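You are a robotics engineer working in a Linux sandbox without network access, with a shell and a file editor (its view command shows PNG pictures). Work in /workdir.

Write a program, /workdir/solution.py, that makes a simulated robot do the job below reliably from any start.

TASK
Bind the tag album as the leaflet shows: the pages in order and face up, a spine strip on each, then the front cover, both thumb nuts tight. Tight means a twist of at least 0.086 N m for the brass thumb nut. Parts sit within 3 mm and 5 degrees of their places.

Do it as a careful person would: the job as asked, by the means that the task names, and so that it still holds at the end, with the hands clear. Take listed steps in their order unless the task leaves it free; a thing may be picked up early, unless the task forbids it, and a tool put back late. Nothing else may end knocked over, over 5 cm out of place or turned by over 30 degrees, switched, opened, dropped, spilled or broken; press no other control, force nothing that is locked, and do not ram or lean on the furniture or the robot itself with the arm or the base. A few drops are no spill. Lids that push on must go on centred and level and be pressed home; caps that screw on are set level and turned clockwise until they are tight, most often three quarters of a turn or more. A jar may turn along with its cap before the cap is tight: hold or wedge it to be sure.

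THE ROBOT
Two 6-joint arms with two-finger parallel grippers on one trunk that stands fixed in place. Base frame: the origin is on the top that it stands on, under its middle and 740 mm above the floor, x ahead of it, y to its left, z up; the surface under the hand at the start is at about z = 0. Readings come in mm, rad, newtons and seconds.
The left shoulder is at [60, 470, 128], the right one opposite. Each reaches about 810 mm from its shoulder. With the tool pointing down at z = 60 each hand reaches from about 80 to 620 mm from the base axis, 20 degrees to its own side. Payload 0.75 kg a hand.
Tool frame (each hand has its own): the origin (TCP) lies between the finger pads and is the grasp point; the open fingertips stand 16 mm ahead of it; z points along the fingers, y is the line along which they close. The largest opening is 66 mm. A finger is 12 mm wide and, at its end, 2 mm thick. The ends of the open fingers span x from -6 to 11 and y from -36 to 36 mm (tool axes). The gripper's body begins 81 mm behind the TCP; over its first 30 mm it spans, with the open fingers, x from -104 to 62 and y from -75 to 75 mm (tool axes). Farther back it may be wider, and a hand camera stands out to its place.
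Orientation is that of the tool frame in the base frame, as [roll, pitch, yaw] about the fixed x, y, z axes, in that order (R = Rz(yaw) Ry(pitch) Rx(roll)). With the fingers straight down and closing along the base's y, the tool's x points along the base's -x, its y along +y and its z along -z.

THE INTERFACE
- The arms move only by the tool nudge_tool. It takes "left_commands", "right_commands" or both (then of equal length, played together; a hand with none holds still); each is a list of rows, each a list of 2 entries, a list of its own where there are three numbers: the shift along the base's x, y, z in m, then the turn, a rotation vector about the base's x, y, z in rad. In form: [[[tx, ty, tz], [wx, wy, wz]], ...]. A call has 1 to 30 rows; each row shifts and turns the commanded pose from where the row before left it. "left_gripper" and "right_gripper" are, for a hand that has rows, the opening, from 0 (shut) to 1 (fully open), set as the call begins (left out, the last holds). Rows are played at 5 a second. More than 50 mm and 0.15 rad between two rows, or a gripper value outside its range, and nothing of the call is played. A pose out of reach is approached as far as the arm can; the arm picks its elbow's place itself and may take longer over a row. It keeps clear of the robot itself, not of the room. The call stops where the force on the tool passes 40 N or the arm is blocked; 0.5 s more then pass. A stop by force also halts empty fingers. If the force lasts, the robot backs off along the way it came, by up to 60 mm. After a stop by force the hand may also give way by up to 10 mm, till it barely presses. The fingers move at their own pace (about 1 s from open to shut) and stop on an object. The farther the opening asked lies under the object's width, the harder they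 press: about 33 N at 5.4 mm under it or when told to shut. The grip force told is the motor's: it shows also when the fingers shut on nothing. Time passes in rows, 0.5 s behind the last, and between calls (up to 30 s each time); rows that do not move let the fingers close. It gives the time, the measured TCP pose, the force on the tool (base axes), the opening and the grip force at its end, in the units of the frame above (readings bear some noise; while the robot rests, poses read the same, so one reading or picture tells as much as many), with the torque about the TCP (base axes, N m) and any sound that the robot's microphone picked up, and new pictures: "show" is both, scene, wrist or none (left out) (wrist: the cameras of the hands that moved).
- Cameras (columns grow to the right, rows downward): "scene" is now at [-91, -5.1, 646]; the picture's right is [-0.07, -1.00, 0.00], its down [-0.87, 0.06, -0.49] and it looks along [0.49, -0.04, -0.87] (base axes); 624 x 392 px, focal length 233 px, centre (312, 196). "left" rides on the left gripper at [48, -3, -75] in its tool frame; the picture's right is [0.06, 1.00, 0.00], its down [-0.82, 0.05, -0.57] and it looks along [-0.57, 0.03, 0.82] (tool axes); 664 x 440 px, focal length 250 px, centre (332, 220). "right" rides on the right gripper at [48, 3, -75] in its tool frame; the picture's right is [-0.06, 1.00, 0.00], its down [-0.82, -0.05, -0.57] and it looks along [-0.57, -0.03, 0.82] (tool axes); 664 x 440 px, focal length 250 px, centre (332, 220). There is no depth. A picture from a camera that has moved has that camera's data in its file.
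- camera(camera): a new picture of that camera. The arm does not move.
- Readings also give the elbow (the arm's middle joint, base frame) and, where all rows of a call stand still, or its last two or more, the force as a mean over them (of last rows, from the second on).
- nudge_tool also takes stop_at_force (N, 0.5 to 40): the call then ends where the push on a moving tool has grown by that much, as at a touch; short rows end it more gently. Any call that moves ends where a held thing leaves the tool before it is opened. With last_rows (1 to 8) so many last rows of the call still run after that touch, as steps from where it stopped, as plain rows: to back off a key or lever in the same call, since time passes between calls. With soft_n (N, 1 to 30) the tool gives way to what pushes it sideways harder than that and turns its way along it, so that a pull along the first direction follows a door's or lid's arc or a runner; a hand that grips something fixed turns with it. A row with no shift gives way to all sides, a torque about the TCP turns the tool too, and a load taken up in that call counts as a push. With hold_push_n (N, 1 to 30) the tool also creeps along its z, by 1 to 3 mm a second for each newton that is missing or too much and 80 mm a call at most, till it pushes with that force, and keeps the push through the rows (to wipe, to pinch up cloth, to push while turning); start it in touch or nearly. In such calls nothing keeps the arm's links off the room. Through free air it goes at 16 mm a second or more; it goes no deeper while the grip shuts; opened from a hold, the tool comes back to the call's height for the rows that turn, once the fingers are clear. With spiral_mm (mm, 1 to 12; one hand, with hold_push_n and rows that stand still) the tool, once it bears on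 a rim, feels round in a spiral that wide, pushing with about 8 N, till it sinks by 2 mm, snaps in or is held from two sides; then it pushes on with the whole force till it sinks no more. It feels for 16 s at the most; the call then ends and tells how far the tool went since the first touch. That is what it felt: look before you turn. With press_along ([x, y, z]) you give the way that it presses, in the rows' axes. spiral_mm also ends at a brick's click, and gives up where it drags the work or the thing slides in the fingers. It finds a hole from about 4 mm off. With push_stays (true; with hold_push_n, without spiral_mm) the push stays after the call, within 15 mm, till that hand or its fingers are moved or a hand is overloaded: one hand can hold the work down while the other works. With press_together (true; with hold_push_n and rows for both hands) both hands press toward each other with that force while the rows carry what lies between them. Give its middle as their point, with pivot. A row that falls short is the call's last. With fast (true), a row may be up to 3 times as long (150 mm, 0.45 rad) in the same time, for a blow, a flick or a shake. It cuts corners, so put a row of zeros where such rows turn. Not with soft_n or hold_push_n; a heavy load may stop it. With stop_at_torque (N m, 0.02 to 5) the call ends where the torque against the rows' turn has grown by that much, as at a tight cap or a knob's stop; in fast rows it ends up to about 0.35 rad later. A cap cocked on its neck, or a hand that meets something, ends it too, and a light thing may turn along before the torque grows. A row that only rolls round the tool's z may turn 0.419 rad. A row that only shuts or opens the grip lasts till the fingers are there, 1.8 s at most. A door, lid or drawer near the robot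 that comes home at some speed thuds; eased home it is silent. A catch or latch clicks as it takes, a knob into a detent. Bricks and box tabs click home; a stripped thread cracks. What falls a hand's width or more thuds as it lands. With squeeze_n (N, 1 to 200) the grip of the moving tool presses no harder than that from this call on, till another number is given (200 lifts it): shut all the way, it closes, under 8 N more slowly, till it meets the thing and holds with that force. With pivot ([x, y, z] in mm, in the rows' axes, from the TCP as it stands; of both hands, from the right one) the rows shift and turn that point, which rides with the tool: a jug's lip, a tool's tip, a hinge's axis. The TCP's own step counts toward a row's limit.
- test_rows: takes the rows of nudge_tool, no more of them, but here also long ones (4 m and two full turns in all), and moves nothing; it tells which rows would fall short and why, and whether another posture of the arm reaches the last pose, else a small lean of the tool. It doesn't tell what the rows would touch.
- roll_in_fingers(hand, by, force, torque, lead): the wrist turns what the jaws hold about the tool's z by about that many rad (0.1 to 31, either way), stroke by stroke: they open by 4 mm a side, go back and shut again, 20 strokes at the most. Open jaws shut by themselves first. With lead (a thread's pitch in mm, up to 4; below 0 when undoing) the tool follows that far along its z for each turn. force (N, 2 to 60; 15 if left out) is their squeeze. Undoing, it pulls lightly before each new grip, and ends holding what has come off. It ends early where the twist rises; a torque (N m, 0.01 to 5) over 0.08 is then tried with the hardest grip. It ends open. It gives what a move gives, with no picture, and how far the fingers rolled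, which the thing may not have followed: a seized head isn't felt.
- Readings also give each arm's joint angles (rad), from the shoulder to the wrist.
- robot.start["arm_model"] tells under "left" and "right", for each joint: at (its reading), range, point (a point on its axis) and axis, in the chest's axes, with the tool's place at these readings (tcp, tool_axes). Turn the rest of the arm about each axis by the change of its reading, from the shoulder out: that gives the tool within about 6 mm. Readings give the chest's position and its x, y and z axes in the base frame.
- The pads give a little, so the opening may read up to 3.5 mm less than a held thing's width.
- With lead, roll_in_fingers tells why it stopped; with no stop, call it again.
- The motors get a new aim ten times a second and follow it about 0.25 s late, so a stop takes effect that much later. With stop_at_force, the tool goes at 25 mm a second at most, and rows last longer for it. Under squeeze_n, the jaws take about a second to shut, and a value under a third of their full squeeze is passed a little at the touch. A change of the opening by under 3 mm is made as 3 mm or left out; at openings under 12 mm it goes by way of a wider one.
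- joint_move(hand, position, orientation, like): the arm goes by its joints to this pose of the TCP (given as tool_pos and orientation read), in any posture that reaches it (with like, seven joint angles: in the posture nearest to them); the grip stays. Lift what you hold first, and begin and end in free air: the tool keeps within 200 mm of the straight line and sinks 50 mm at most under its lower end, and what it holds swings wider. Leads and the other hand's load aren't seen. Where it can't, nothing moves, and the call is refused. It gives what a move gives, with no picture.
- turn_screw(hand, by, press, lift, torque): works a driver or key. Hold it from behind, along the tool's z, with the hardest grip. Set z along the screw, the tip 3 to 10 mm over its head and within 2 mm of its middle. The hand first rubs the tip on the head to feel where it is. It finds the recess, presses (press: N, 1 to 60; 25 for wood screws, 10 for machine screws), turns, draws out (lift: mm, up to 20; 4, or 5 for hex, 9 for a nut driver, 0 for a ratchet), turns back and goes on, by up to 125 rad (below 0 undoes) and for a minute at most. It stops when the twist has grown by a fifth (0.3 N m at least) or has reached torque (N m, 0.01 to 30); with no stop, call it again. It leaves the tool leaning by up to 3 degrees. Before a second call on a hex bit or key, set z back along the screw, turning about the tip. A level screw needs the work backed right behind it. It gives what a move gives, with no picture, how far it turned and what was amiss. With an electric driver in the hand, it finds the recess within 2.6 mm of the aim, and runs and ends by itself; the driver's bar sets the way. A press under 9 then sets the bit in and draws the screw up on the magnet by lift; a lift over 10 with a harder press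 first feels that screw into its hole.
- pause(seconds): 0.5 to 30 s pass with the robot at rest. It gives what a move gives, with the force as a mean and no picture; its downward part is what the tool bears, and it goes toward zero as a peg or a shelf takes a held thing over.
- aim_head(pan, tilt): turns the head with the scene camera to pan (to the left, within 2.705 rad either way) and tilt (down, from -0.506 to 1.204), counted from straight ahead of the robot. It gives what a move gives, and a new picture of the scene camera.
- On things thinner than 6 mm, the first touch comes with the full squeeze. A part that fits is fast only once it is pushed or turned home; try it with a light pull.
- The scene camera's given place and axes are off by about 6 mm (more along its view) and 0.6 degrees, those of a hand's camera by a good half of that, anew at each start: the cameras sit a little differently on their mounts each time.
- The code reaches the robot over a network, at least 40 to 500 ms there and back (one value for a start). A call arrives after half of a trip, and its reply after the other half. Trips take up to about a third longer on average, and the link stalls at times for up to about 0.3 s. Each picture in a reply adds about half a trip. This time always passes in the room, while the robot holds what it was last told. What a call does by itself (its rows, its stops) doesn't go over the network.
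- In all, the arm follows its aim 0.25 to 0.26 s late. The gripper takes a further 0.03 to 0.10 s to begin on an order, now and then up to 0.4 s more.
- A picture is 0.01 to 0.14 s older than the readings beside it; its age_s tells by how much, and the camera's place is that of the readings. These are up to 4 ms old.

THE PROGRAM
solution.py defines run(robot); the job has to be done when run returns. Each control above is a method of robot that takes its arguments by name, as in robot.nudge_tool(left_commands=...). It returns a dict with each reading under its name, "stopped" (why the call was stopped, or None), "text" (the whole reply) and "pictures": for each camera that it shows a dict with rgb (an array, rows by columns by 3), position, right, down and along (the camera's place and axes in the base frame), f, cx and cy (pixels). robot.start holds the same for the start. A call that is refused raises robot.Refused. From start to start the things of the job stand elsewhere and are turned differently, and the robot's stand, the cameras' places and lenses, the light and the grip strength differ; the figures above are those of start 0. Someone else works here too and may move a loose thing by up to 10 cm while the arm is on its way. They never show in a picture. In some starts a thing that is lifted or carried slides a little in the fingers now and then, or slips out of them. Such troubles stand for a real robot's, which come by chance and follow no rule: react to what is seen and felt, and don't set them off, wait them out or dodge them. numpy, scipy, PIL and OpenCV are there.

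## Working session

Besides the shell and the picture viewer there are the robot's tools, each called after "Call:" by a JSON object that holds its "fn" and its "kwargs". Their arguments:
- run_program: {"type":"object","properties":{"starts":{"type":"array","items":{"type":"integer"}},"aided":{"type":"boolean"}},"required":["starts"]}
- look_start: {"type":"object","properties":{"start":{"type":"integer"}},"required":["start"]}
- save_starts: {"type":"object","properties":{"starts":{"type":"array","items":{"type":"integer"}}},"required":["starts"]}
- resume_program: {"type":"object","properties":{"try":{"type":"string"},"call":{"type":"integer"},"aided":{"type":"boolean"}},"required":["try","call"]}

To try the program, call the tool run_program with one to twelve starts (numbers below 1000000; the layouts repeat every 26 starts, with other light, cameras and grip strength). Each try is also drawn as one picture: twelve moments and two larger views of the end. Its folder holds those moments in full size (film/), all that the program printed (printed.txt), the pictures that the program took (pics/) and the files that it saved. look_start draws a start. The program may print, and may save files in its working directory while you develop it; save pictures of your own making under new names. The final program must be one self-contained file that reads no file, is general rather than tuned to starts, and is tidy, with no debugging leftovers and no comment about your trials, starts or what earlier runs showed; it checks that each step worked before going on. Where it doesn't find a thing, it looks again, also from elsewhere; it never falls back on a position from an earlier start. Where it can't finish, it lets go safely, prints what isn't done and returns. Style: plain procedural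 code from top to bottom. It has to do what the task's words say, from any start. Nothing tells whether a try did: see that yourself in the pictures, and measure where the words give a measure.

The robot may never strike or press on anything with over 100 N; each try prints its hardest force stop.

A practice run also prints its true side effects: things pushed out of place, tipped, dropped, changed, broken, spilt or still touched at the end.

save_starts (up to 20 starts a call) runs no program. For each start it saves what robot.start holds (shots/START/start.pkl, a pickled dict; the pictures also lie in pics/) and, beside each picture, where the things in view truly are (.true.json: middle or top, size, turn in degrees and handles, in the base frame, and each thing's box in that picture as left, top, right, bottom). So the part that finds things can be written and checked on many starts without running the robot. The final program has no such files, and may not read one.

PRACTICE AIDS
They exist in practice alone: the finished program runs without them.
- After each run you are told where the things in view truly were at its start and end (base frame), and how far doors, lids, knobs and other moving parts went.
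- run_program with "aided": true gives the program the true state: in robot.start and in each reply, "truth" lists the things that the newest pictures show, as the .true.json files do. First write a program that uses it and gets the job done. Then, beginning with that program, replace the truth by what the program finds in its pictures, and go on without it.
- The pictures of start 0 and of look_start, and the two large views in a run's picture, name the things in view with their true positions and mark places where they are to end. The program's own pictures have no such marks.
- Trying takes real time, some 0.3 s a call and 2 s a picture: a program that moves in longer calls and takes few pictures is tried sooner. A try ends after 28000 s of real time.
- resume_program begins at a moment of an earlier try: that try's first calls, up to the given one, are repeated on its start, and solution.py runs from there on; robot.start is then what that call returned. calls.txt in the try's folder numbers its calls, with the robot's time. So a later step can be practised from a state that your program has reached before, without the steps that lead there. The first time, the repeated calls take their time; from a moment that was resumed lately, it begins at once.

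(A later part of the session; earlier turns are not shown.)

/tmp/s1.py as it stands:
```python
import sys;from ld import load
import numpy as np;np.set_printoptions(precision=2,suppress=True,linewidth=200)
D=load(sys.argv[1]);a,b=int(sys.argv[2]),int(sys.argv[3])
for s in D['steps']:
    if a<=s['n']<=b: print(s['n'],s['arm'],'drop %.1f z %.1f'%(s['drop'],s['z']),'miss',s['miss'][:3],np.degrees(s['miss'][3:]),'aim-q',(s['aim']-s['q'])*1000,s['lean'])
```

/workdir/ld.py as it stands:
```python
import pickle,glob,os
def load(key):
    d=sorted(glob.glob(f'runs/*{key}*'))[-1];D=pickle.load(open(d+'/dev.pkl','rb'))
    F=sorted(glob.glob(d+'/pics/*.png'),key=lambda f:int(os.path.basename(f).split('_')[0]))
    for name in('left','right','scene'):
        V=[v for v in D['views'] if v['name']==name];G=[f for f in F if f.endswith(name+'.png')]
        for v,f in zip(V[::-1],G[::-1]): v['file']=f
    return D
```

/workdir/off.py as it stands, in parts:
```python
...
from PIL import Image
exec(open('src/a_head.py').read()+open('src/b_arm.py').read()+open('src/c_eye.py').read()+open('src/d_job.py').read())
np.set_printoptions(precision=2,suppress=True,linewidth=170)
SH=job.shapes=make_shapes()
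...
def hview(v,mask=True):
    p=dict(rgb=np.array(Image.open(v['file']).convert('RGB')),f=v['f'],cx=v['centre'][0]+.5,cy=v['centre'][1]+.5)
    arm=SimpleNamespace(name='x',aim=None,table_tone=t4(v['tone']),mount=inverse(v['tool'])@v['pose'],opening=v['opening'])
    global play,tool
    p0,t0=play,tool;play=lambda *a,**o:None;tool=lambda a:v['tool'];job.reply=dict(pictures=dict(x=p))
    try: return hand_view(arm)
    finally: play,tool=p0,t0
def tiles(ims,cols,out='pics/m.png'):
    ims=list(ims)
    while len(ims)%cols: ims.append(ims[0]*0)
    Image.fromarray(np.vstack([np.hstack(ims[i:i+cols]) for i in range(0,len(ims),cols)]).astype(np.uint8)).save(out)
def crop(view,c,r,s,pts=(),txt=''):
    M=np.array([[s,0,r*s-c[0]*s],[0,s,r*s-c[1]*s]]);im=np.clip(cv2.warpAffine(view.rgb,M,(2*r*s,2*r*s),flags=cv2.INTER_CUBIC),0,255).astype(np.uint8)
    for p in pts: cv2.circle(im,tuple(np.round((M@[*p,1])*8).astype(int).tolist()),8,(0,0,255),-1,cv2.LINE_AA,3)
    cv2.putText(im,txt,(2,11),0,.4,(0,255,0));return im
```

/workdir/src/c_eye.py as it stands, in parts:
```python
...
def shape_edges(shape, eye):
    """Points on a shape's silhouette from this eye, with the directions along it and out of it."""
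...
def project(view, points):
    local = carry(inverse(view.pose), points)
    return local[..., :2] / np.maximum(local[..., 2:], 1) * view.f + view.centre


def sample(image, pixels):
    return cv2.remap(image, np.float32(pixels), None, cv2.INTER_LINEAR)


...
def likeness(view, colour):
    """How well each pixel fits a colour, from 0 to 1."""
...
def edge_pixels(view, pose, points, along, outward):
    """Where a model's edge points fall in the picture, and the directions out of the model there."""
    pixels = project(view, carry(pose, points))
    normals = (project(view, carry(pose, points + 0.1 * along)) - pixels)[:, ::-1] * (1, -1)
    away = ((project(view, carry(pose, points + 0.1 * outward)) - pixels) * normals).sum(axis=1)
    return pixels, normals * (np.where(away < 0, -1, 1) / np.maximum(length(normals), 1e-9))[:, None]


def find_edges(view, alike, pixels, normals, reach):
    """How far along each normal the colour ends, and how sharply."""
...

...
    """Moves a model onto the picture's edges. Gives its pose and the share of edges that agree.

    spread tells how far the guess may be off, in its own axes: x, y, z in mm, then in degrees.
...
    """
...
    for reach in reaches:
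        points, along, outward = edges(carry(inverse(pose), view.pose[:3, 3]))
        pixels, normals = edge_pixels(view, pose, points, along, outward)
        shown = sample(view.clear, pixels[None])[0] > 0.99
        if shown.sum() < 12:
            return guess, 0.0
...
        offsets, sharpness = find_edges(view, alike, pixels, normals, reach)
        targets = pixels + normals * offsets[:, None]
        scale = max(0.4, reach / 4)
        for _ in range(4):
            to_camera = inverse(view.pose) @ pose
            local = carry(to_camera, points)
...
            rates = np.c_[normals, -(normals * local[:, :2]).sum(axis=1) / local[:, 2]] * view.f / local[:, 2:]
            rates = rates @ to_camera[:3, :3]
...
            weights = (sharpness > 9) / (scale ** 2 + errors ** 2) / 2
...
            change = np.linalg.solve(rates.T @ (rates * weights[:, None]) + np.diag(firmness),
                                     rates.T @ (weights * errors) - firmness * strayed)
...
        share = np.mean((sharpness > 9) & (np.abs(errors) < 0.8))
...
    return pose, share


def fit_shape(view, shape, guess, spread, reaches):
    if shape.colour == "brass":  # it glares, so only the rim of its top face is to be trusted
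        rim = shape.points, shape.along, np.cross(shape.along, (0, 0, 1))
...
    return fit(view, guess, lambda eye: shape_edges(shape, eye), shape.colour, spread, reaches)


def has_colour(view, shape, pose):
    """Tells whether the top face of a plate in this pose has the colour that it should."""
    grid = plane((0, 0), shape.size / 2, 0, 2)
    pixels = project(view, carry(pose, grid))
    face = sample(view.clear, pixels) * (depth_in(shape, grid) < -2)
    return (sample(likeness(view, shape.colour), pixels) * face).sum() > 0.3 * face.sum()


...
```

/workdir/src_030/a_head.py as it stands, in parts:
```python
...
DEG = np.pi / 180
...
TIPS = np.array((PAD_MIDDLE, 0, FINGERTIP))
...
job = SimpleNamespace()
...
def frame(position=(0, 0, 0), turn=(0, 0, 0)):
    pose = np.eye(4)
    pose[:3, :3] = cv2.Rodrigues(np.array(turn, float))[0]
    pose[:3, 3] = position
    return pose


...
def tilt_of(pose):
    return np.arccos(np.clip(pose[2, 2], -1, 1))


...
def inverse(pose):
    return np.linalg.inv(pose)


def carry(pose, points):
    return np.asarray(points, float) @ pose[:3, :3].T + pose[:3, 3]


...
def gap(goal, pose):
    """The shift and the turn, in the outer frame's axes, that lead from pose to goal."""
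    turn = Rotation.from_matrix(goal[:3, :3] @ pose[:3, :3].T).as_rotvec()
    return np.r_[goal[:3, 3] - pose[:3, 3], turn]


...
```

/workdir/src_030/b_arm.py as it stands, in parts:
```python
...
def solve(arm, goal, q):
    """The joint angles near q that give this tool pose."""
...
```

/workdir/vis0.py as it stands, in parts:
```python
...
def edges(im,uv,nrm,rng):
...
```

View /workdir/pics/m.png

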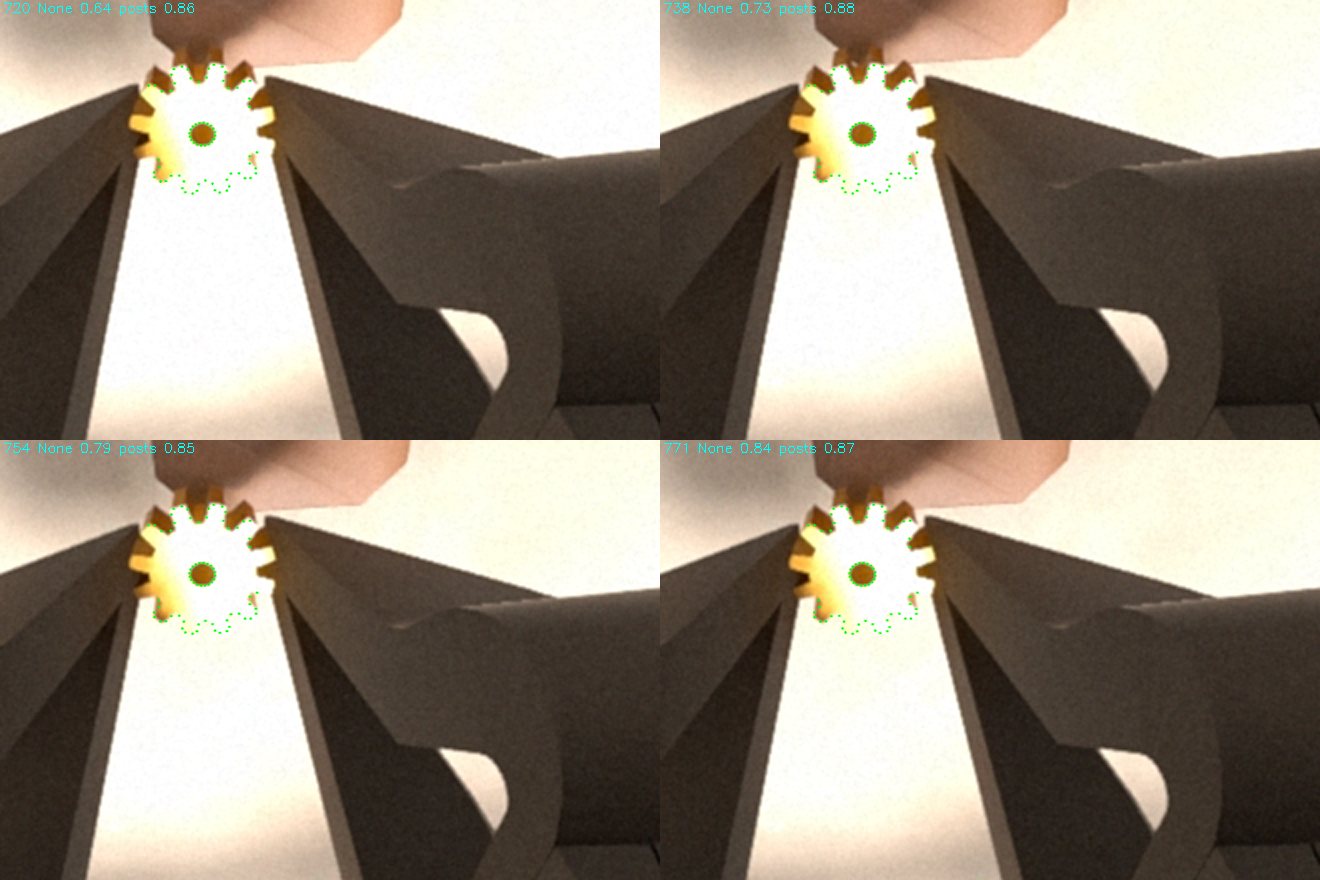

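```bash
cd /workdir && python3 - <<'E'
s=open('src/c_eye.py').read()
old=s[s.index('def fit(view'):s.index('def has_colour')]
new='''def fit(view, guess, edges, colour, spread, reaches, glare=0.01):
    """Moves a model onto the picture's edges. Gives its pose and the share of edges that agree.

    spread tells how far the guess may be off, in its own axes: x, y, z in mm, then in degrees.
    glare tells by how many pixels all edges may seem to lie farther out than they do.
    """
    alike, pose, swell, share = likeness(view, colour) if colour else view.clear * 0, guess, 0.0, 0.0
    firmness = 1 / np.r_[np.array(spread) * (1, 1, 1, DEG, DEG, DEG), glare] ** 2
    for reach in reaches:
        points, along, outward = edges(carry(inverse(pose), view.pose[:3, 3]))
        pixels, normals = edge_pixels(view, pose, points, along, outward)
        shown = sample(view.clear, pixels[None])[0] > 0.99
        if shown.sum() < 12:
            return guess, 0.0
        points, pixels, normals = points[shown], (pixels + swell * normals)[shown], normals[shown]
        offsets, sharpness = find_edges(view, alike, pixels, normals, reach)
        targets = pixels + normals * offsets[:, None]
        scale = max(0.4, reach / 4)
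        for _ in range(4):
            to_camera = inverse(view.pose) @ pose
            local = carry(to_camera, points)
            errors = ((targets - project(view, carry(pose, points))) * normals).sum(axis=1) - swell
            rates = np.c_[normals, -(normals * local[:, :2]).sum(axis=1) / local[:, 2]] * view.f / local[:, 2:]
            rates = rates @ to_camera[:3, :3]
            rates = np.c_[rates, np.cross(points, rates), np.ones(len(points))]
            weights = (sharpness > 9) / (scale ** 2 + errors ** 2) / 2
            strayed = np.r_[gap(inverse(guess) @ pose, np.eye(4)), swell]
            change = np.linalg.solve(rates.T @ (rates * weights[:, None]) + np.diag(firmness),
                                     rates.T @ (weights * errors) - firmness * strayed)
            pose, swell = pose @ frame(change[:3], change[3:6]), swell + change[6]
        share = np.mean((sharpness > 9) & (np.abs(errors) < 0.8))
    job.swell = swell
    return pose, share


def fit_shape(view, shape, guess, spread, reaches):
    if shape.colour == "brass":  # it glares, so only the rim of its top face is to be trusted
        rim = shape.points, shape.along, np.cross(shape.along, (0, 0, 1))
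        return fit(view, guess, lambda eye: rim, None, spread, reaches, glare=job.glare)
    return fit(view, guess, lambda eye: shape_edges(shape, eye), shape.colour, spread, reaches)


'''
open('src/c_eye.py','w').write(s.replace(old,new))
E
cat > /tmp/n1.py <<'E'
exec(open('off.py').read())
for key in ('029_start0','029_start1','029_start2','029_start4','030_start1','030_start4','030_start6','030_start7','031_start4'):
    D=load(key);k=0;kb=0;kp=0
    for v in D['views']:
        F=[f for f in v['fits'] if f['colour']=='None' and f['share']>.6]
        if not F or 'file' not in v: continue
        P=max(F,key=lambda f:f['share'])['pose']
        inhand=v['opening']<26
        if inhand: k+=1
        elif P[2,3]<30: kb+=1
        else: kp+=1
        if (inhand and k>3) or (not inhand and P[2,3]<30 and kb>2) or (not inhand and P[2,3]>30 and kp not in (2,3)): continue
        view=hview(v);out=[]
        for g in (0.01,1.0):
            job.glare=g
            p,s=fit_shape(view,SH['nut'],P,(3,3,8,3,3,8),(3,2,2,2,2))
            q=inverse(v['tool'])@p if inhand else p
            out.append('%s tilt %.1f sh %.2f sw %.2f'%(q[:3,3],tilt_of(p)/DEG,s,job.swell))
        print(key,v['n'],'hand' if inhand else 'free',' | '.join(out))
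E
python3 /tmp/n1.py
```

```text
029_start0 645 free [ 335.52 -244.78   23.08] tilt 0.7 sh 0.99 sw 0.00 | [ 335.58 -244.68   22.85] tilt 0.7 sh 1.00 sw 0.02
029_start0 647 free [ 337.18 -244.97   24.25] tilt 1.0 sh 0.99 sw 0.00 | [ 337.18 -244.98   24.27] tilt 1.0 sh 0.99 sw -0.00
029_start0 664 hand [5.12 0.01 0.85] tilt 0.6 sh 0.88 sw -0.00 | [5.24 0.01 0.62] tilt 0.7 sh 0.90 sw -0.14
029_start0 704 free [178.09 -48.53  57.78] tilt 1.0 sh 0.93 sw -0.00 | [177.83 -48.65  58.39] tilt 0.8 sh 0.96 sw -0.20
029_start0 717 free [177.94 -48.56  57.26] tilt 0.8 sh 0.88 sw -0.00 | [177.72 -48.67  57.69] tilt 0.7 sh 0.88 sw -0.24
029_start0 927 hand [4.82 0.   0.54] tilt 1.3 sh 0.86 sw -0.00 | [4.96 0.01 0.31] tilt 1.3 sh 0.89 sw -0.17
029_start2 627 free [ 295.92 -222.75   23.07] tilt 1.0 sh 1.00 sw 0.00 | [ 295.9  -222.51   22.3 ] tilt 0.8 sh 1.00 sw 0.14
029_start2 650 hand [4.08 0.02 1.19] tilt 1.8 sh 0.85 sw -0.00 | [4.18 0.02 1.04] tilt 2.0 sh 0.86 sw -0.04
029_start2 687 free [172.15 -42.53  58.08] tilt 1.6 sh 0.89 sw -0.00 | [171.99 -42.62  58.57] tilt 1.5 sh 0.90 sw -0.16
029_start2 699 free [172.14 -42.12  56.84] tilt 0.6 sh 0.87 sw -0.00 | [171.9  -42.22  57.35] tilt 0.3 sh 0.87 sw -0.29
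029_start2 1168 free [ 295.24 -160.38   22.36] tilt 1.6 sh 0.99 sw 0.00 | [ 295.51 -158.85   20.21] tilt 1.1 sh 0.98 sw 0.32
029_start2 1188 hand [5.11 0.02 2.89] tilt 2.2 sh 0.82 sw -0.00 | [5.12 0.02 2.85] tilt 2.4 sh 0.88 sw -0.07
030_start1 615 free [ 270.94 -214.54   23.95] tilt 1.2 sh 0.98 sw 0.00 | [ 270.96 -214.5    23.8 ] tilt 1.2 sh 0.98 sw 0.02
030_start1 633 hand [ 3.84  0.07 -0.01] tilt 1.1 sh 0.89 sw -0.00 | [3.75 0.05 0.14] tilt 1.0 sh 0.85 sw -0.13
030_start1 672 free [176.5  -50.6   58.96] tilt 1.1 sh 0.89 sw -0.00 | [176.24 -50.74  59.63] tilt 0.9 sh 0.89 sw -0.21
030_start1 685 free [176.61 -50.36  58.2 ] tilt 0.6 sh 0.88 sw -0.00 | [176.33 -50.5   58.79] tilt 0.4 sh 0.88 sw -0.34
030_start4 466 free [ 288.03 -278.23   22.14] tilt 2.1 sh 0.94 sw 0.00 | [ 288.1  -277.85   20.84] tilt 1.7 sh 0.94 sw 0.24
030_start4 483 hand [4.2  0.13 3.17] tilt 1.6 sh 0.89 sw 0.00 | [4.15 0.13 3.26] tilt 1.3 sh 0.86 sw 0.18
030_start4 515 free [167.96 -35.08  57.67] tilt 2.5 sh 0.88 sw -0.00 | [167.95 -35.09  57.7 ] tilt 2.6 sh 0.89 sw -0.02
030_start4 527 free [168.16 -35.28  56.33] tilt 1.9 sh 0.87 sw -0.00 | [168.05 -35.34  56.56] tilt 1.8 sh 0.87 sw -0.11
030_start6 465 free [ 297.31 -278.5    23.09] tilt 1.0 sh 0.99 sw -0.00 | [ 297.28 -278.59   23.43] tilt 1.0 sh 0.99 sw -0.07
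030_start6 484 free [ 298.76 -217.38   24.31] tilt 1.1 sh 1.00 sw 0.00 | [ 298.71 -216.38   22.93] tilt 0.9 sh 1.00 sw 0.19
030_start6 505 hand [3.26 0.12 0.83] tilt 1.5 sh 0.86 sw -0.00 | [3.46 0.14 0.48] tilt 1.5 sh 0.86 sw -0.20
030_start6 526 hand [3.34 0.12 0.58] tilt 1.2 sh 0.90 sw -0.00 | [3.46 0.13 0.37] tilt 1.1 sh 0.90 sw -0.18
030_start6 547 hand [3.27 0.14 0.44] tilt 1.0 sh 0.86 sw -0.00 | [3.38 0.15 0.25] tilt 1.0 sh 0.88 sw -0.17
030_start6 610 free [188.19 -46.11  58.98] tilt 0.9 sh 0.88 sw -0.00 | [187.96 -46.21  59.6 ] tilt 0.7 sh 0.89 sw -0.22
030_start6 622 free [187.89 -46.43  58.06] tilt 0.7 sh 0.86 sw -0.00 | [187.58 -46.56  58.69] tilt 0.4 sh 0.88 sw -0.35
030_start7 791 free [ 290.55 -141.     23.42] tilt 0.6 sh 0.99 sw 0.00 | [ 290.76 -140.22   21.35] tilt 0.5 sh 0.97 sw 0.34
030_start7 808 hand [4.95 0.13 1.24] tilt 2.0 sh 0.89 sw 0.00 | [4.92 0.13 1.29] tilt 2.0 sh 0.88 sw 0.09
030_start7 847 free [169.81 -41.65  57.79] tilt 1.3 sh 0.91 sw 0.00 | [169.86 -41.63  57.68] tilt 1.3 sh 0.91 sw 0.03
030_start7 859 free [170.1  -41.79  56.57] tilt 0.7 sh 0.88 sw -0.00 | [170.09 -41.8   56.59] tilt 0.7 sh 0.87 sw -0.05
031_start4 525 free [169.03 -34.08  55.97] tilt 1.5 sh 0.86 sw -0.00 | [168.91 -34.14  56.21] tilt 1.5 sh 0.88 sw -0.13
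031_start4 531 free [169.19 -34.4   55.91] tilt 1.8 sh 0.87 sw -0.00 | [169.13 -34.43  56.06] tilt 1.5 sh 0.88 sw -0.15
031_start4 700 free [ 287.95 -324.49   19.54] tilt 0.3 sh 0.97 sw 0.00 | [ 287.94 -324.51   19.07] tilt 0.4 sh 0.95 sw 0.11
031_start4 702 free [ 288.88 -325.79   22.94] tilt 1.1 sh 0.98 sw 0.00 | [ 288.81 -325.32   21.33] tilt 0.9 sh 0.99 sw 0.27
031_start4 720 hand [4.35 0.02 3.93] tilt 1.6 sh 0.68 sw 0.00 | [4.52 0.05 3.48] tilt 1.6 sh 0.71 sw 0.31
031_start4 738 hand [4.36 0.03 3.86] tilt 1.4 sh 0.74 sw 0.00 | [4.4  0.03 3.77] tilt 1.8 sh 0.74 sw 0.20
031_start4 754 hand [4.34 0.02 3.9 ] tilt 1.9 sh 0.84 sw 0.00 | [4.43 0.03 3.66] tilt 2.4 sh 0.82 sw 0.20
```

```bash
cd /workdir && cp src_030/c_eye.py src/c_eye.py && python3 - <<'E'
import json,glob
for f in glob.glob('shots/4/pics/*true.json')[:3]:
    for t in json.load(open(f)):
        if 'nut' in t['name']: print(t)
E
cat > /tmp/n2.py <<'E'
exec(open('off.py').read())
ims=[]
for key,n in (('030_start6',505),('029_start0',664),('031_start4',754),('030_start6',622)):
    D=load(key);v=[v for v in D['views'] if v['n']==n][0];view=hview(v)
    P=max([f for f in v['fits'] if f['colour']=='None'],key=lambda f:f['share'])['pose']
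    p,s=fit_shape(view,SH['nut'],P,(3,3,8,3,3,8),(3,2,2,2,2))
    pts=SH['nut'].points
    px=np.vstack([project(view,carry(p,pts)),project(view,carry(p,pts[:-20]-(0,0,13)))[::3]])
    c=project(view,p[:3,3])-(0,8)
    ims+=[crop(view,c,50,4),crop(view,c,50,4,px,key)]
tiles(ims,4)
E
python3 /tmp/n2.py
```

```text
Traceback (most recent call last):
  File "<stdin>", line 4, in <module>
TypeError: string indices must be integers, not 'str'
```

View /workdir/pics/m.png

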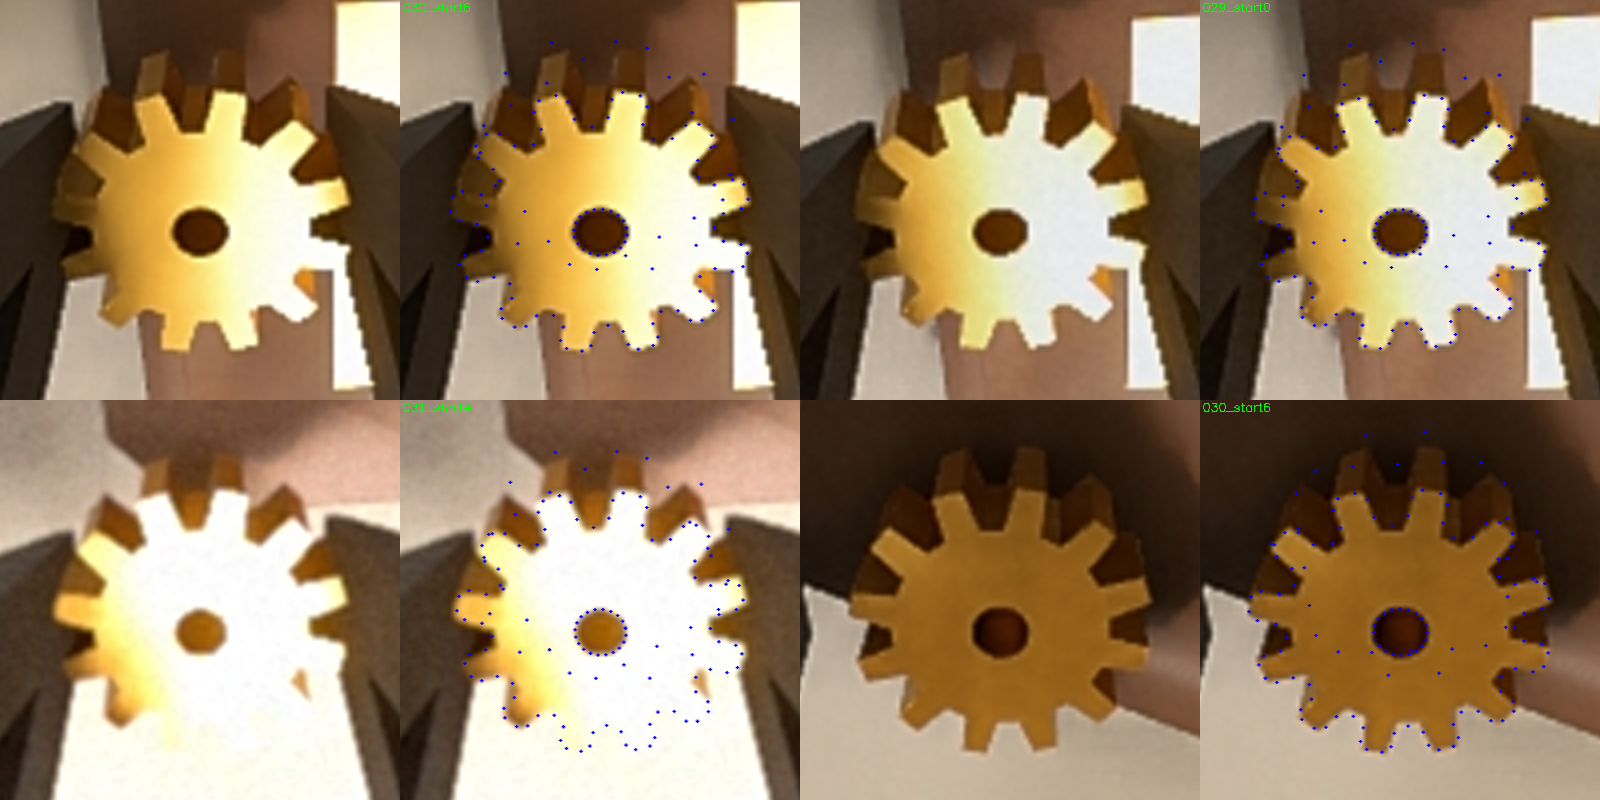

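```bash
cd /workdir && for d in 029_start0 029_start2 030_start1 030_start4 030_start6 030_start7; do echo "## $d"; grep "^.\{0,8\}mount right" runs/$d/dev.txt | tail -1 | cut -c1-90; awk '/== set_nut/{p=1} /== tighten/{p=0} p' runs/$d/dev.txt | grep "descend\|held\|posts\|before" | cut -c1-130; done; python3 - <<'E'
import json
t=json.load(open('/workdir/shots/4/pics/000_scene.true.json'))
t=t if isinstance(t,list) else [x for v in t.values() if isinstance(v,list) for x in v]
print([x for x in t if isinstance(x,dict) and 'nut' in x['name']][:1])
from ld import load
for k in ('029_start0','029_start2','030_start1','030_start4','030_start6','030_start7'): print(k,{v['name']:v['f'] for v in load(k)['views']})
E
```

```text
## 029_start0
[12] mount right (48.7 1.7 -72.6 | -35.05 -0.06 93.54) [ 0.07 -0.11 -0.03  5.32]
[655]   descend True z 24.0 [ 0.29 -0.12  0.16] [-0.03 -0.07 -0.01] F [0.9, 0.2, 1.6]
[656]    before grip brass thumb nut [336.0, -240.0, 13.0] -90.0 (335.5 -240.2 23.8 | 179.94 0.05 -75.40)
[663]   descend True z 72.2 [-0.24 -0.12 -0.3 ] [0.13 0.41 0.04] F [1.4, 0.4, 1.8]
[664]   held nut (4.0 -0.0 2.7 | 179.54 -1.83 -0.09) opening 23.6 grip 15.6
[664]   posts [0.   1.81] [-0.5   0.15  0.  ] -0.00
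[681]   descend False z 57.0 [-0.72 -1.08 -0.92] [-0.45  0.18  0.11] F [0.0, -0.8, 1.4]
[915]   descend True z 24.0 [ 0.2  -0.14 -0.22] [ 0.48  0.45 -0.33] F [1.6, -0.5, 2.4]
[916]    before grip brass thumb nut [297.0, -322.0, 13.0] -90.0 (296.0 -322.5 24.0 | -179.69 -0.58 -74.69)
[926]   descend True z 71.5 [-0.26 -0.08  0.21] [0.13 0.29 0.4 ] F [-0.6, -2.6, 0.7]
[927]   held nut (3.7 -0.0 2.4 | 179.10 -2.47 -0.05) opening 23.6 grip 16.4
[927]   posts [1.81 0.  ] [-0.03  0.4   0.  ] 0.00
[943]   descend True z 56.7 [ 0.15 -0.76 -0.65] [-0.49 -0.02 -0.27] F [0.8, 3.9, 11.2]
## 029_start2
[12] mount right (43.9 2.6 -72.0 | -35.08 0.00 93.57) [ 0.11 -0.14 -0.03  5.26]
[641]   descend True z 24.0 [0.24 0.3  1.07] [ 0.34  0.33 -0.44] F [1.1, -0.2, 1.7]
[642]    before grip brass thumb nut [297.0, -222.0, 13.0] -90.0 (296.4 -219.0 22.7 | -179.54 -0.30 -104.38)
[649]   descend True z 71.0 [ 0.41 -0.64 -0.17] [-0.1  -0.04 -0.12] F [1.0, 0.6, 1.9]
[650]   held nut (3.6 -0.0 2.1 | 178.61 -1.54 -0.01) opening 23.5 grip 17.5
[650]   posts [0.   1.11] [-0.17 -0.33  0.  ] 0.00
[663]   descend False z 56.4 [ 0.02  1.33 -1.76] [ 0.02 -0.24 -0.19] F [-1.2, -0.5, 1.2]
[1180]   descend True z 24.0 [-0.21 -0.45  0.2 ] [ 0.17  0.2  -0.1 ] F [-0.4, 0.8, 1.7]
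[1181]    before grip brass thumb nut [297.0, -158.0, 13.0] -90.0 (296.1 -154.2 23.7 | -179.76 -0.12 -104.61)
[1187]   descend True z 72.6 [-0.14  0.42  2.5 ] [0.05 0.01 0.57] F [2.0, 5.8, 0.5]
[1188]   held nut (4.7 -0.0 3.6 | 178.17 -1.45 0.01) opening 23.5 grip 17.5
[1188]   posts [1.75 0.  ] [ 0.18 -0.73  0.  ] -0.00
[1204]   descend False z 57.9 [-0.25 -0.33 -2.34] [-0.45  0.07 -0.3 ] F [-0.3, 0.4, 0.8]
## 030_start1
[162] mount right (45.2 1.8 -72.0 | -35.28 -0.46 93.65) [ 0.08 -0.13 -0.04  5.35]
[623]   descend True z 24.0 [ 0.28 -0.02  0.86] [-0.35 -0.33  0.02] F [1.1, 1.4, 2.9]
[624]    before grip brass thumb nut [273.0, -206.0, 13.0] 3.0 (271.6 -210.6 23.0 | 179.62 0.16 -102.05)
[632]   descend True z 71.8 [ 0.76 -0.23  1.65] [0.32 0.22 0.8 ] F [0.5, -1.0, 0.8]
[633]   held nut (2.5 0.0 2.2 | 179.33 -1.63 0.42) opening 23.7 grip 15.9
[633]   posts [0.   1.41] [-0.52 -0.32  0.  ] -0.00
[647]   descend False z 56.5 [ 0.78  3.26 -0.14] [ 0.68 -0.12  0.55] F [-1.0, -3.2, -1.5]
## 030_start4
[10] mount right (45.1 2.9 -74.0 | -35.12 -0.08 93.51) [ 0.07 -0.09 -0.03  5.5 ]
[474]   descend True z 24.0 [ 0.08  0.57 -0.43] [ 0.13  0.05 -0.49] F [0.5, 0.3, 1.9]
[475]    before grip brass thumb nut [297.0, -274.0, 13.0] 139.0 (287.8 -275.1 24.3 | -179.96 -0.13 -85.73)
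[482]   descend True z 72.9 [ 0.43 -0.03  0.53] [ 0.15 -0.2  -0.58] F [0.3, -0.1, 1.9]
[483]   held nut (3.5 0.1 4.4 | 179.32 -2.39 -0.05) opening 23.7 grip 16.5
[483]   posts [0.  1.6] [0.08 0.4  0.  ] 0.00
[493]   descend True z 58.7 [-0.67 -0.04 -0.62] [ 0.03 -0.12 -0.09] F [0.0, -1.6, 6.3]
## 030_start6
[12] mount right (46.2 4.5 -71.3 | -35.08 -0.12 93.32) [ 0.08 -0.12 -0.04  5.32]
[472]   descend True z 24.0 [ 0.26 -0.13  0.98] [-0.07 -0.28  0.03] F [0.5, 1.1, 1.9]
[473]    before grip brass thumb nut [312.0, -336.0, 13.0] -83.0 (296.6 -274.3 22.8 | 179.74 0.14 -75.66)
[496]   descend True z 24.0 [1.27 0.93 1.88] [ 0.61 -0.06 -0.17] F [-1.2, -1.9, 1.6]
[497]    before grip brass thumb nut [297.0, -208.0, 13.0] -90.0 (295.8 -211.3 22.0 | 179.79 -0.58 -75.45)
[504]   descend True z 71.1 [ 0.51 -0.2  -0.18] [ 0.14 -0.16 -0.12] F [-0.1, 1.2, 2.2]
[505]   held nut (2.7 0.1 1.8 | 179.22 -1.96 -0.08) opening 23.4 grip 15.6
[505]   posts [0.   1.75] [ 0.   -0.45  0.  ] 0.00
[520]   descend False z 56.1 [-0.25 -0.88 -6.29] [-0.56 -0.08 -0.01] F [-1.3, -0.1, 2.3]
[525]   descend True z 69.8 [-0.35 -0.37  0.03] [ 0.11  0.13 -0.02] F [0.1, -0.7, 1.6]
[526]   held nut (3.0 0.1 1.2 | 178.80 -0.80 -0.01) opening 23.4 grip 15.8
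[526]   posts [0.   1.95] [ 0.42 -0.23  0.  ] 0.00
[542]   descend False z 55.5 [-0.21 -0.54 -3.47] [-0.38 -0.09 -0.26] F [-0.6, -1.8, 0.7]
[546]   descend True z 69.2 [0.69 0.61 1.  ] [ 0.12 -0.39  0.23] F [-0.4, -2.0, -1.4]
[547]   held nut (3.0 0.1 0.8 | 179.37 -0.23 -0.07) opening 23.4 grip 15.9
[547]   posts [0.  0.9] [0.4  5.25 0.  ] 0.00
[559]   descend False z 55.1 [-0.15 -0.16 -3.73] [-0.16 -0.1  -0.23] F [-1.3, -0.6, 1.6]
[564]   descend True z 68.8 [-0.19  0.03  0.38] [ 0.05 -0.41  0.42] F [0.3, -0.5, 0.9]
[565]   held nut (3.1 0.1 0.7 | 179.37 -0.09 -0.12) opening 23.4 grip 15.9
[565]   posts [0.   0.84] [0.13 3.82 0.  ] 0.00
[577]   descend False z 55.0 [-0.72 -0.42 -3.72] [-0.55 -0.02  0.02] F [-1.5, -3.1, 1.0]
[586]   descend False z 55.0 [-1.07  1.63 -3.62] [ 0.21 -0.09  0.02] F [-2.0, -4.3, 0.3]
## 030_start7
[101] mount right (47.9 5.1 -72.7 | -35.08 -0.26 93.68) [ 0.11 -0.14 -0.03  5.12]
[799]   descend True z 24.0 [-0.13  0.44  0.16] [0.06 0.43 0.19] F [0.3, 1.1, 1.8]
[800]    before grip brass thumb nut [284.0, -136.0, 13.0] -24.0 (291.5 -137.0 23.8 | -179.57 0.01 -98.63)
[807]   descend True z 72.3 [0.3 0.1 0.1] [0.16 0.05 0.38] F [-0.3, 1.0, 1.1]
[808]   held nut (3.8 -0.0 3.3 | 178.74 -1.58 -0.06) opening 23.6 grip 17.2
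[808]   posts [0.   0.93] [-0.13  0.22  0.  ] 0.00
[822]   descend False z 57.5 [ 0.41  0.18 -2.5 ] [0.11 0.04 0.35] F [-0.5, -0.2, 0.4]
[{'name': 'brass thumb nut', 'centre': [297.0, -274.0, 13.0], 'size': [25.0, 25.0, 13.0], 'yaw': 139.0, 'tilt': 0, 'foot_top_z': [6.0, 19.0], 'box': [351, 169, 360, 178]}]
029_start0 {'left': 249.9, 'right': 249.9, 'scene': 233.2}
029_start2 {'left': 249.9, 'right': 249.9, 'scene': 236.1}
030_start1 {'left': 249.9, 'right': 249.9, 'scene': 240.7}
030_start4 {'left': 249.9, 'right': 249.9, 'scene': 253.8}
030_start6 {'left': 249.9, 'right': 249.9, 'scene': 235.2}
030_start7 {'left': 249.9, 'right': 249.9, 'scene': 284.7}
```

```bash
cd /workdir && python3 -c "$(cat /tmp/s1.py)" 030_start7 812 823 | cut -c1-90; python3 -c "$(cat /tmp/s1.py)" 029_start2 1196 1205 | cut -c1-90; cat > /tmp/h2.py <<'E'
exec(open('off.py').read())
D=load('031_start4')
ims=[]
for v in D['views']:
    if v['n'] not in (503,505,507,510,810,812,814,817): continue
    st=pickle.loads(D['states'][497 if v['n']<600 else 804])['job'];album=st['album'];side=1 if v['name']=='left' else -1
    view=hview(v)
    across=np.arange(-45,45.1,.5)
    grid=np.stack(np.meshgrid(-60*side,across,np.arange(-4,26,.5),indexing='ij'),-1)[0]
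    px=project(view,carry(album,grid))
    out=[]
    for c in('teal','red','blue'):
        a=sample(likeness(view,c),px).max(axis=1)>.5
        out.append('%s n%.1f mean %.1f ends %.1f %.1f'%(c,a.sum()/2,across[a].mean(),across[a].min(),across[a].max()) if a.any() else c+' none')
    tips=carry(inverse(album)@v['tool'],TIPS)
    print(v['n'],tips,' | '.join(out))
    ims.append(cv2.resize(np.flipud(sample(view.rgb,px).transpose(1,0,2)),None,fx=2.2,fy=2.2))
tiles(ims,4)
E
python3 /tmp/h2.py
```

```text
812 right drop 0.3 z 66.8 miss [ -1.64  -0.05 -11.26] [ 0.04  0.43 -0.54] aim-q [-4.8   8.
813 right drop 0.3 z 66.7 miss [ 0.6  -0.16 -9.27] [-0.   -0.15 -0.33] aim-q [-4.03 10.92 
814 right drop 0.3 z 66.3 miss [-0.24  0.76 -9.16] [ 0.05  0.03 -0.46] aim-q [-4.59 11.34 
815 right drop 2.2 z 64.8 miss [ 0.05  0.21 -8.78] [-0.12  0.02 -0.45] aim-q [-3.73 10.98 
816 right drop 2.2 z 62.7 miss [ 0.12  0.56 -7.27] [ 0.05 -0.11  0.13] aim-q [-3.94  9.62 
817 right drop 2.2 z 62.1 miss [ 0.34 -0.15 -5.19] [-0.01 -0.17  0.3 ] aim-q [-3.34 12.38 
818 right drop 2.2 z 62.0 miss [ 0.12 -0.71 -4.52] [-0.23 -0.17  0.25] aim-q [-3.24 14.49 
819 right drop 2.2 z 61.4 miss [ 0.02 -0.91 -4.42] [-0.23 -0.17  0.25] aim-q [-3.73 18.77 
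820 right drop 2.2 z 61.4 miss [-0.02 -1.82 -3.86] [-0.64 -0.06  0.25] aim-q [-5.67 22.42 
821 right drop 2.2 z 61.4 miss [-0.17 -1.82 -3.86] [-0.64  0.22  0.18] aim-q [-5.51 24.98 
1196 right drop 0.3 z 65.2 miss [-0.49  0.48 -7.87] [ 0.07  0.11 -0.28] aim-q [  3.66 -27.
1197 right drop 2.2 z 63.4 miss [-0.59  0.45 -7.27] [-0.04  0.11 -0.28] aim-q [  3.69 -31.
1198 right drop 2.2 z 63.2 miss [ 1.17 -0.08 -5.44] [ 0.05 -0.41 -0.28] aim-q [  4.04 -29.
1199 right drop 2.2 z 62.9 miss [ 0.11 -0.43 -5.25] [-0.06 -0.18 -0.28] aim-q [  3.97 -26.
1200 right drop 2.2 z 60.3 miss [-0.22 -0.46 -4.95] [-0.17 -0.06 -0.29] aim-q [  4.07 -24.
1201 right drop 2.2 z 60.2 miss [-0.21 -0.7  -2.34] [-0.34 -0.05 -0.3 ] aim-q [  3.7  -20.
1202 right drop 2.2 z 60.3 miss [-0.34 -0.87 -2.23] [-0.56  0.08 -0.31] aim-q [  3.7  -15.
1203 right drop 2.2 z 60.2 miss [-0.34 -0.87 -2.33] [-0.56  0.08 -0.31] aim-q [  3.72  -9.
503 [-102.82   -0.47   33.7 ] teal n52.0 mean 0.8 ends -25.0 26.5 | red n51.5 mean 1.0 ends -24.5 26.5 | blue n51.5 mean 1.5 ends -24.0 27.0
505 [-82.62  -0.05   8.09] teal n51.5 mean 0.0 ends -25.5 25.5 | red n51.5 mean 0.5 ends -25.0 26.0 | blue n52.5 mean 0.5 ends -25.5 26.5
507 [-47.98  -0.53   9.13] teal n50.5 mean -0.5 ends -25.5 24.5 | red n49.0 mean -0.2 ends -24.5 24.0 | blue n49.0 mean -1.2 ends -25.5 23.0
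510 [-47.28  -0.55  10.09] teal n50.5 mean -0.5 ends -25.5 24.5 | red n46.5 mean -3.0 ends -26.0 20.0 | blue n46.0 mean -3.2 ends -26.0 19.5
810 [102.43  -1.36  32.85] teal n55.5 mean 0.5 ends -27.0 28.0 | red n56.0 mean 1.2 ends -26.5 29.0 | blue n54.0 mean 1.8 ends -25.0 28.5
812 [82.98  0.06  8.69] teal n56.0 mean 2.2 ends -25.5 30.0 | red n56.0 mean 2.2 ends -25.5 30.0 | blue n55.5 mean 2.5 ends -25.0 30.0
814 [47.97  0.16  7.77] teal n56.5 mean 2.8 ends -26.0 31.0 | red n58.5 mean 2.5 ends -26.5 31.5 | blue n54.0 mean 1.2 ends -25.5 28.0
817 [48.11 -0.01  7.34] teal n57.5 mean 0.0 ends -28.5 28.5 | red n58.5 mean 0.5 ends -28.5 29.5 | blue n58.0 mean 0.8 ends -28.0 29.5
```

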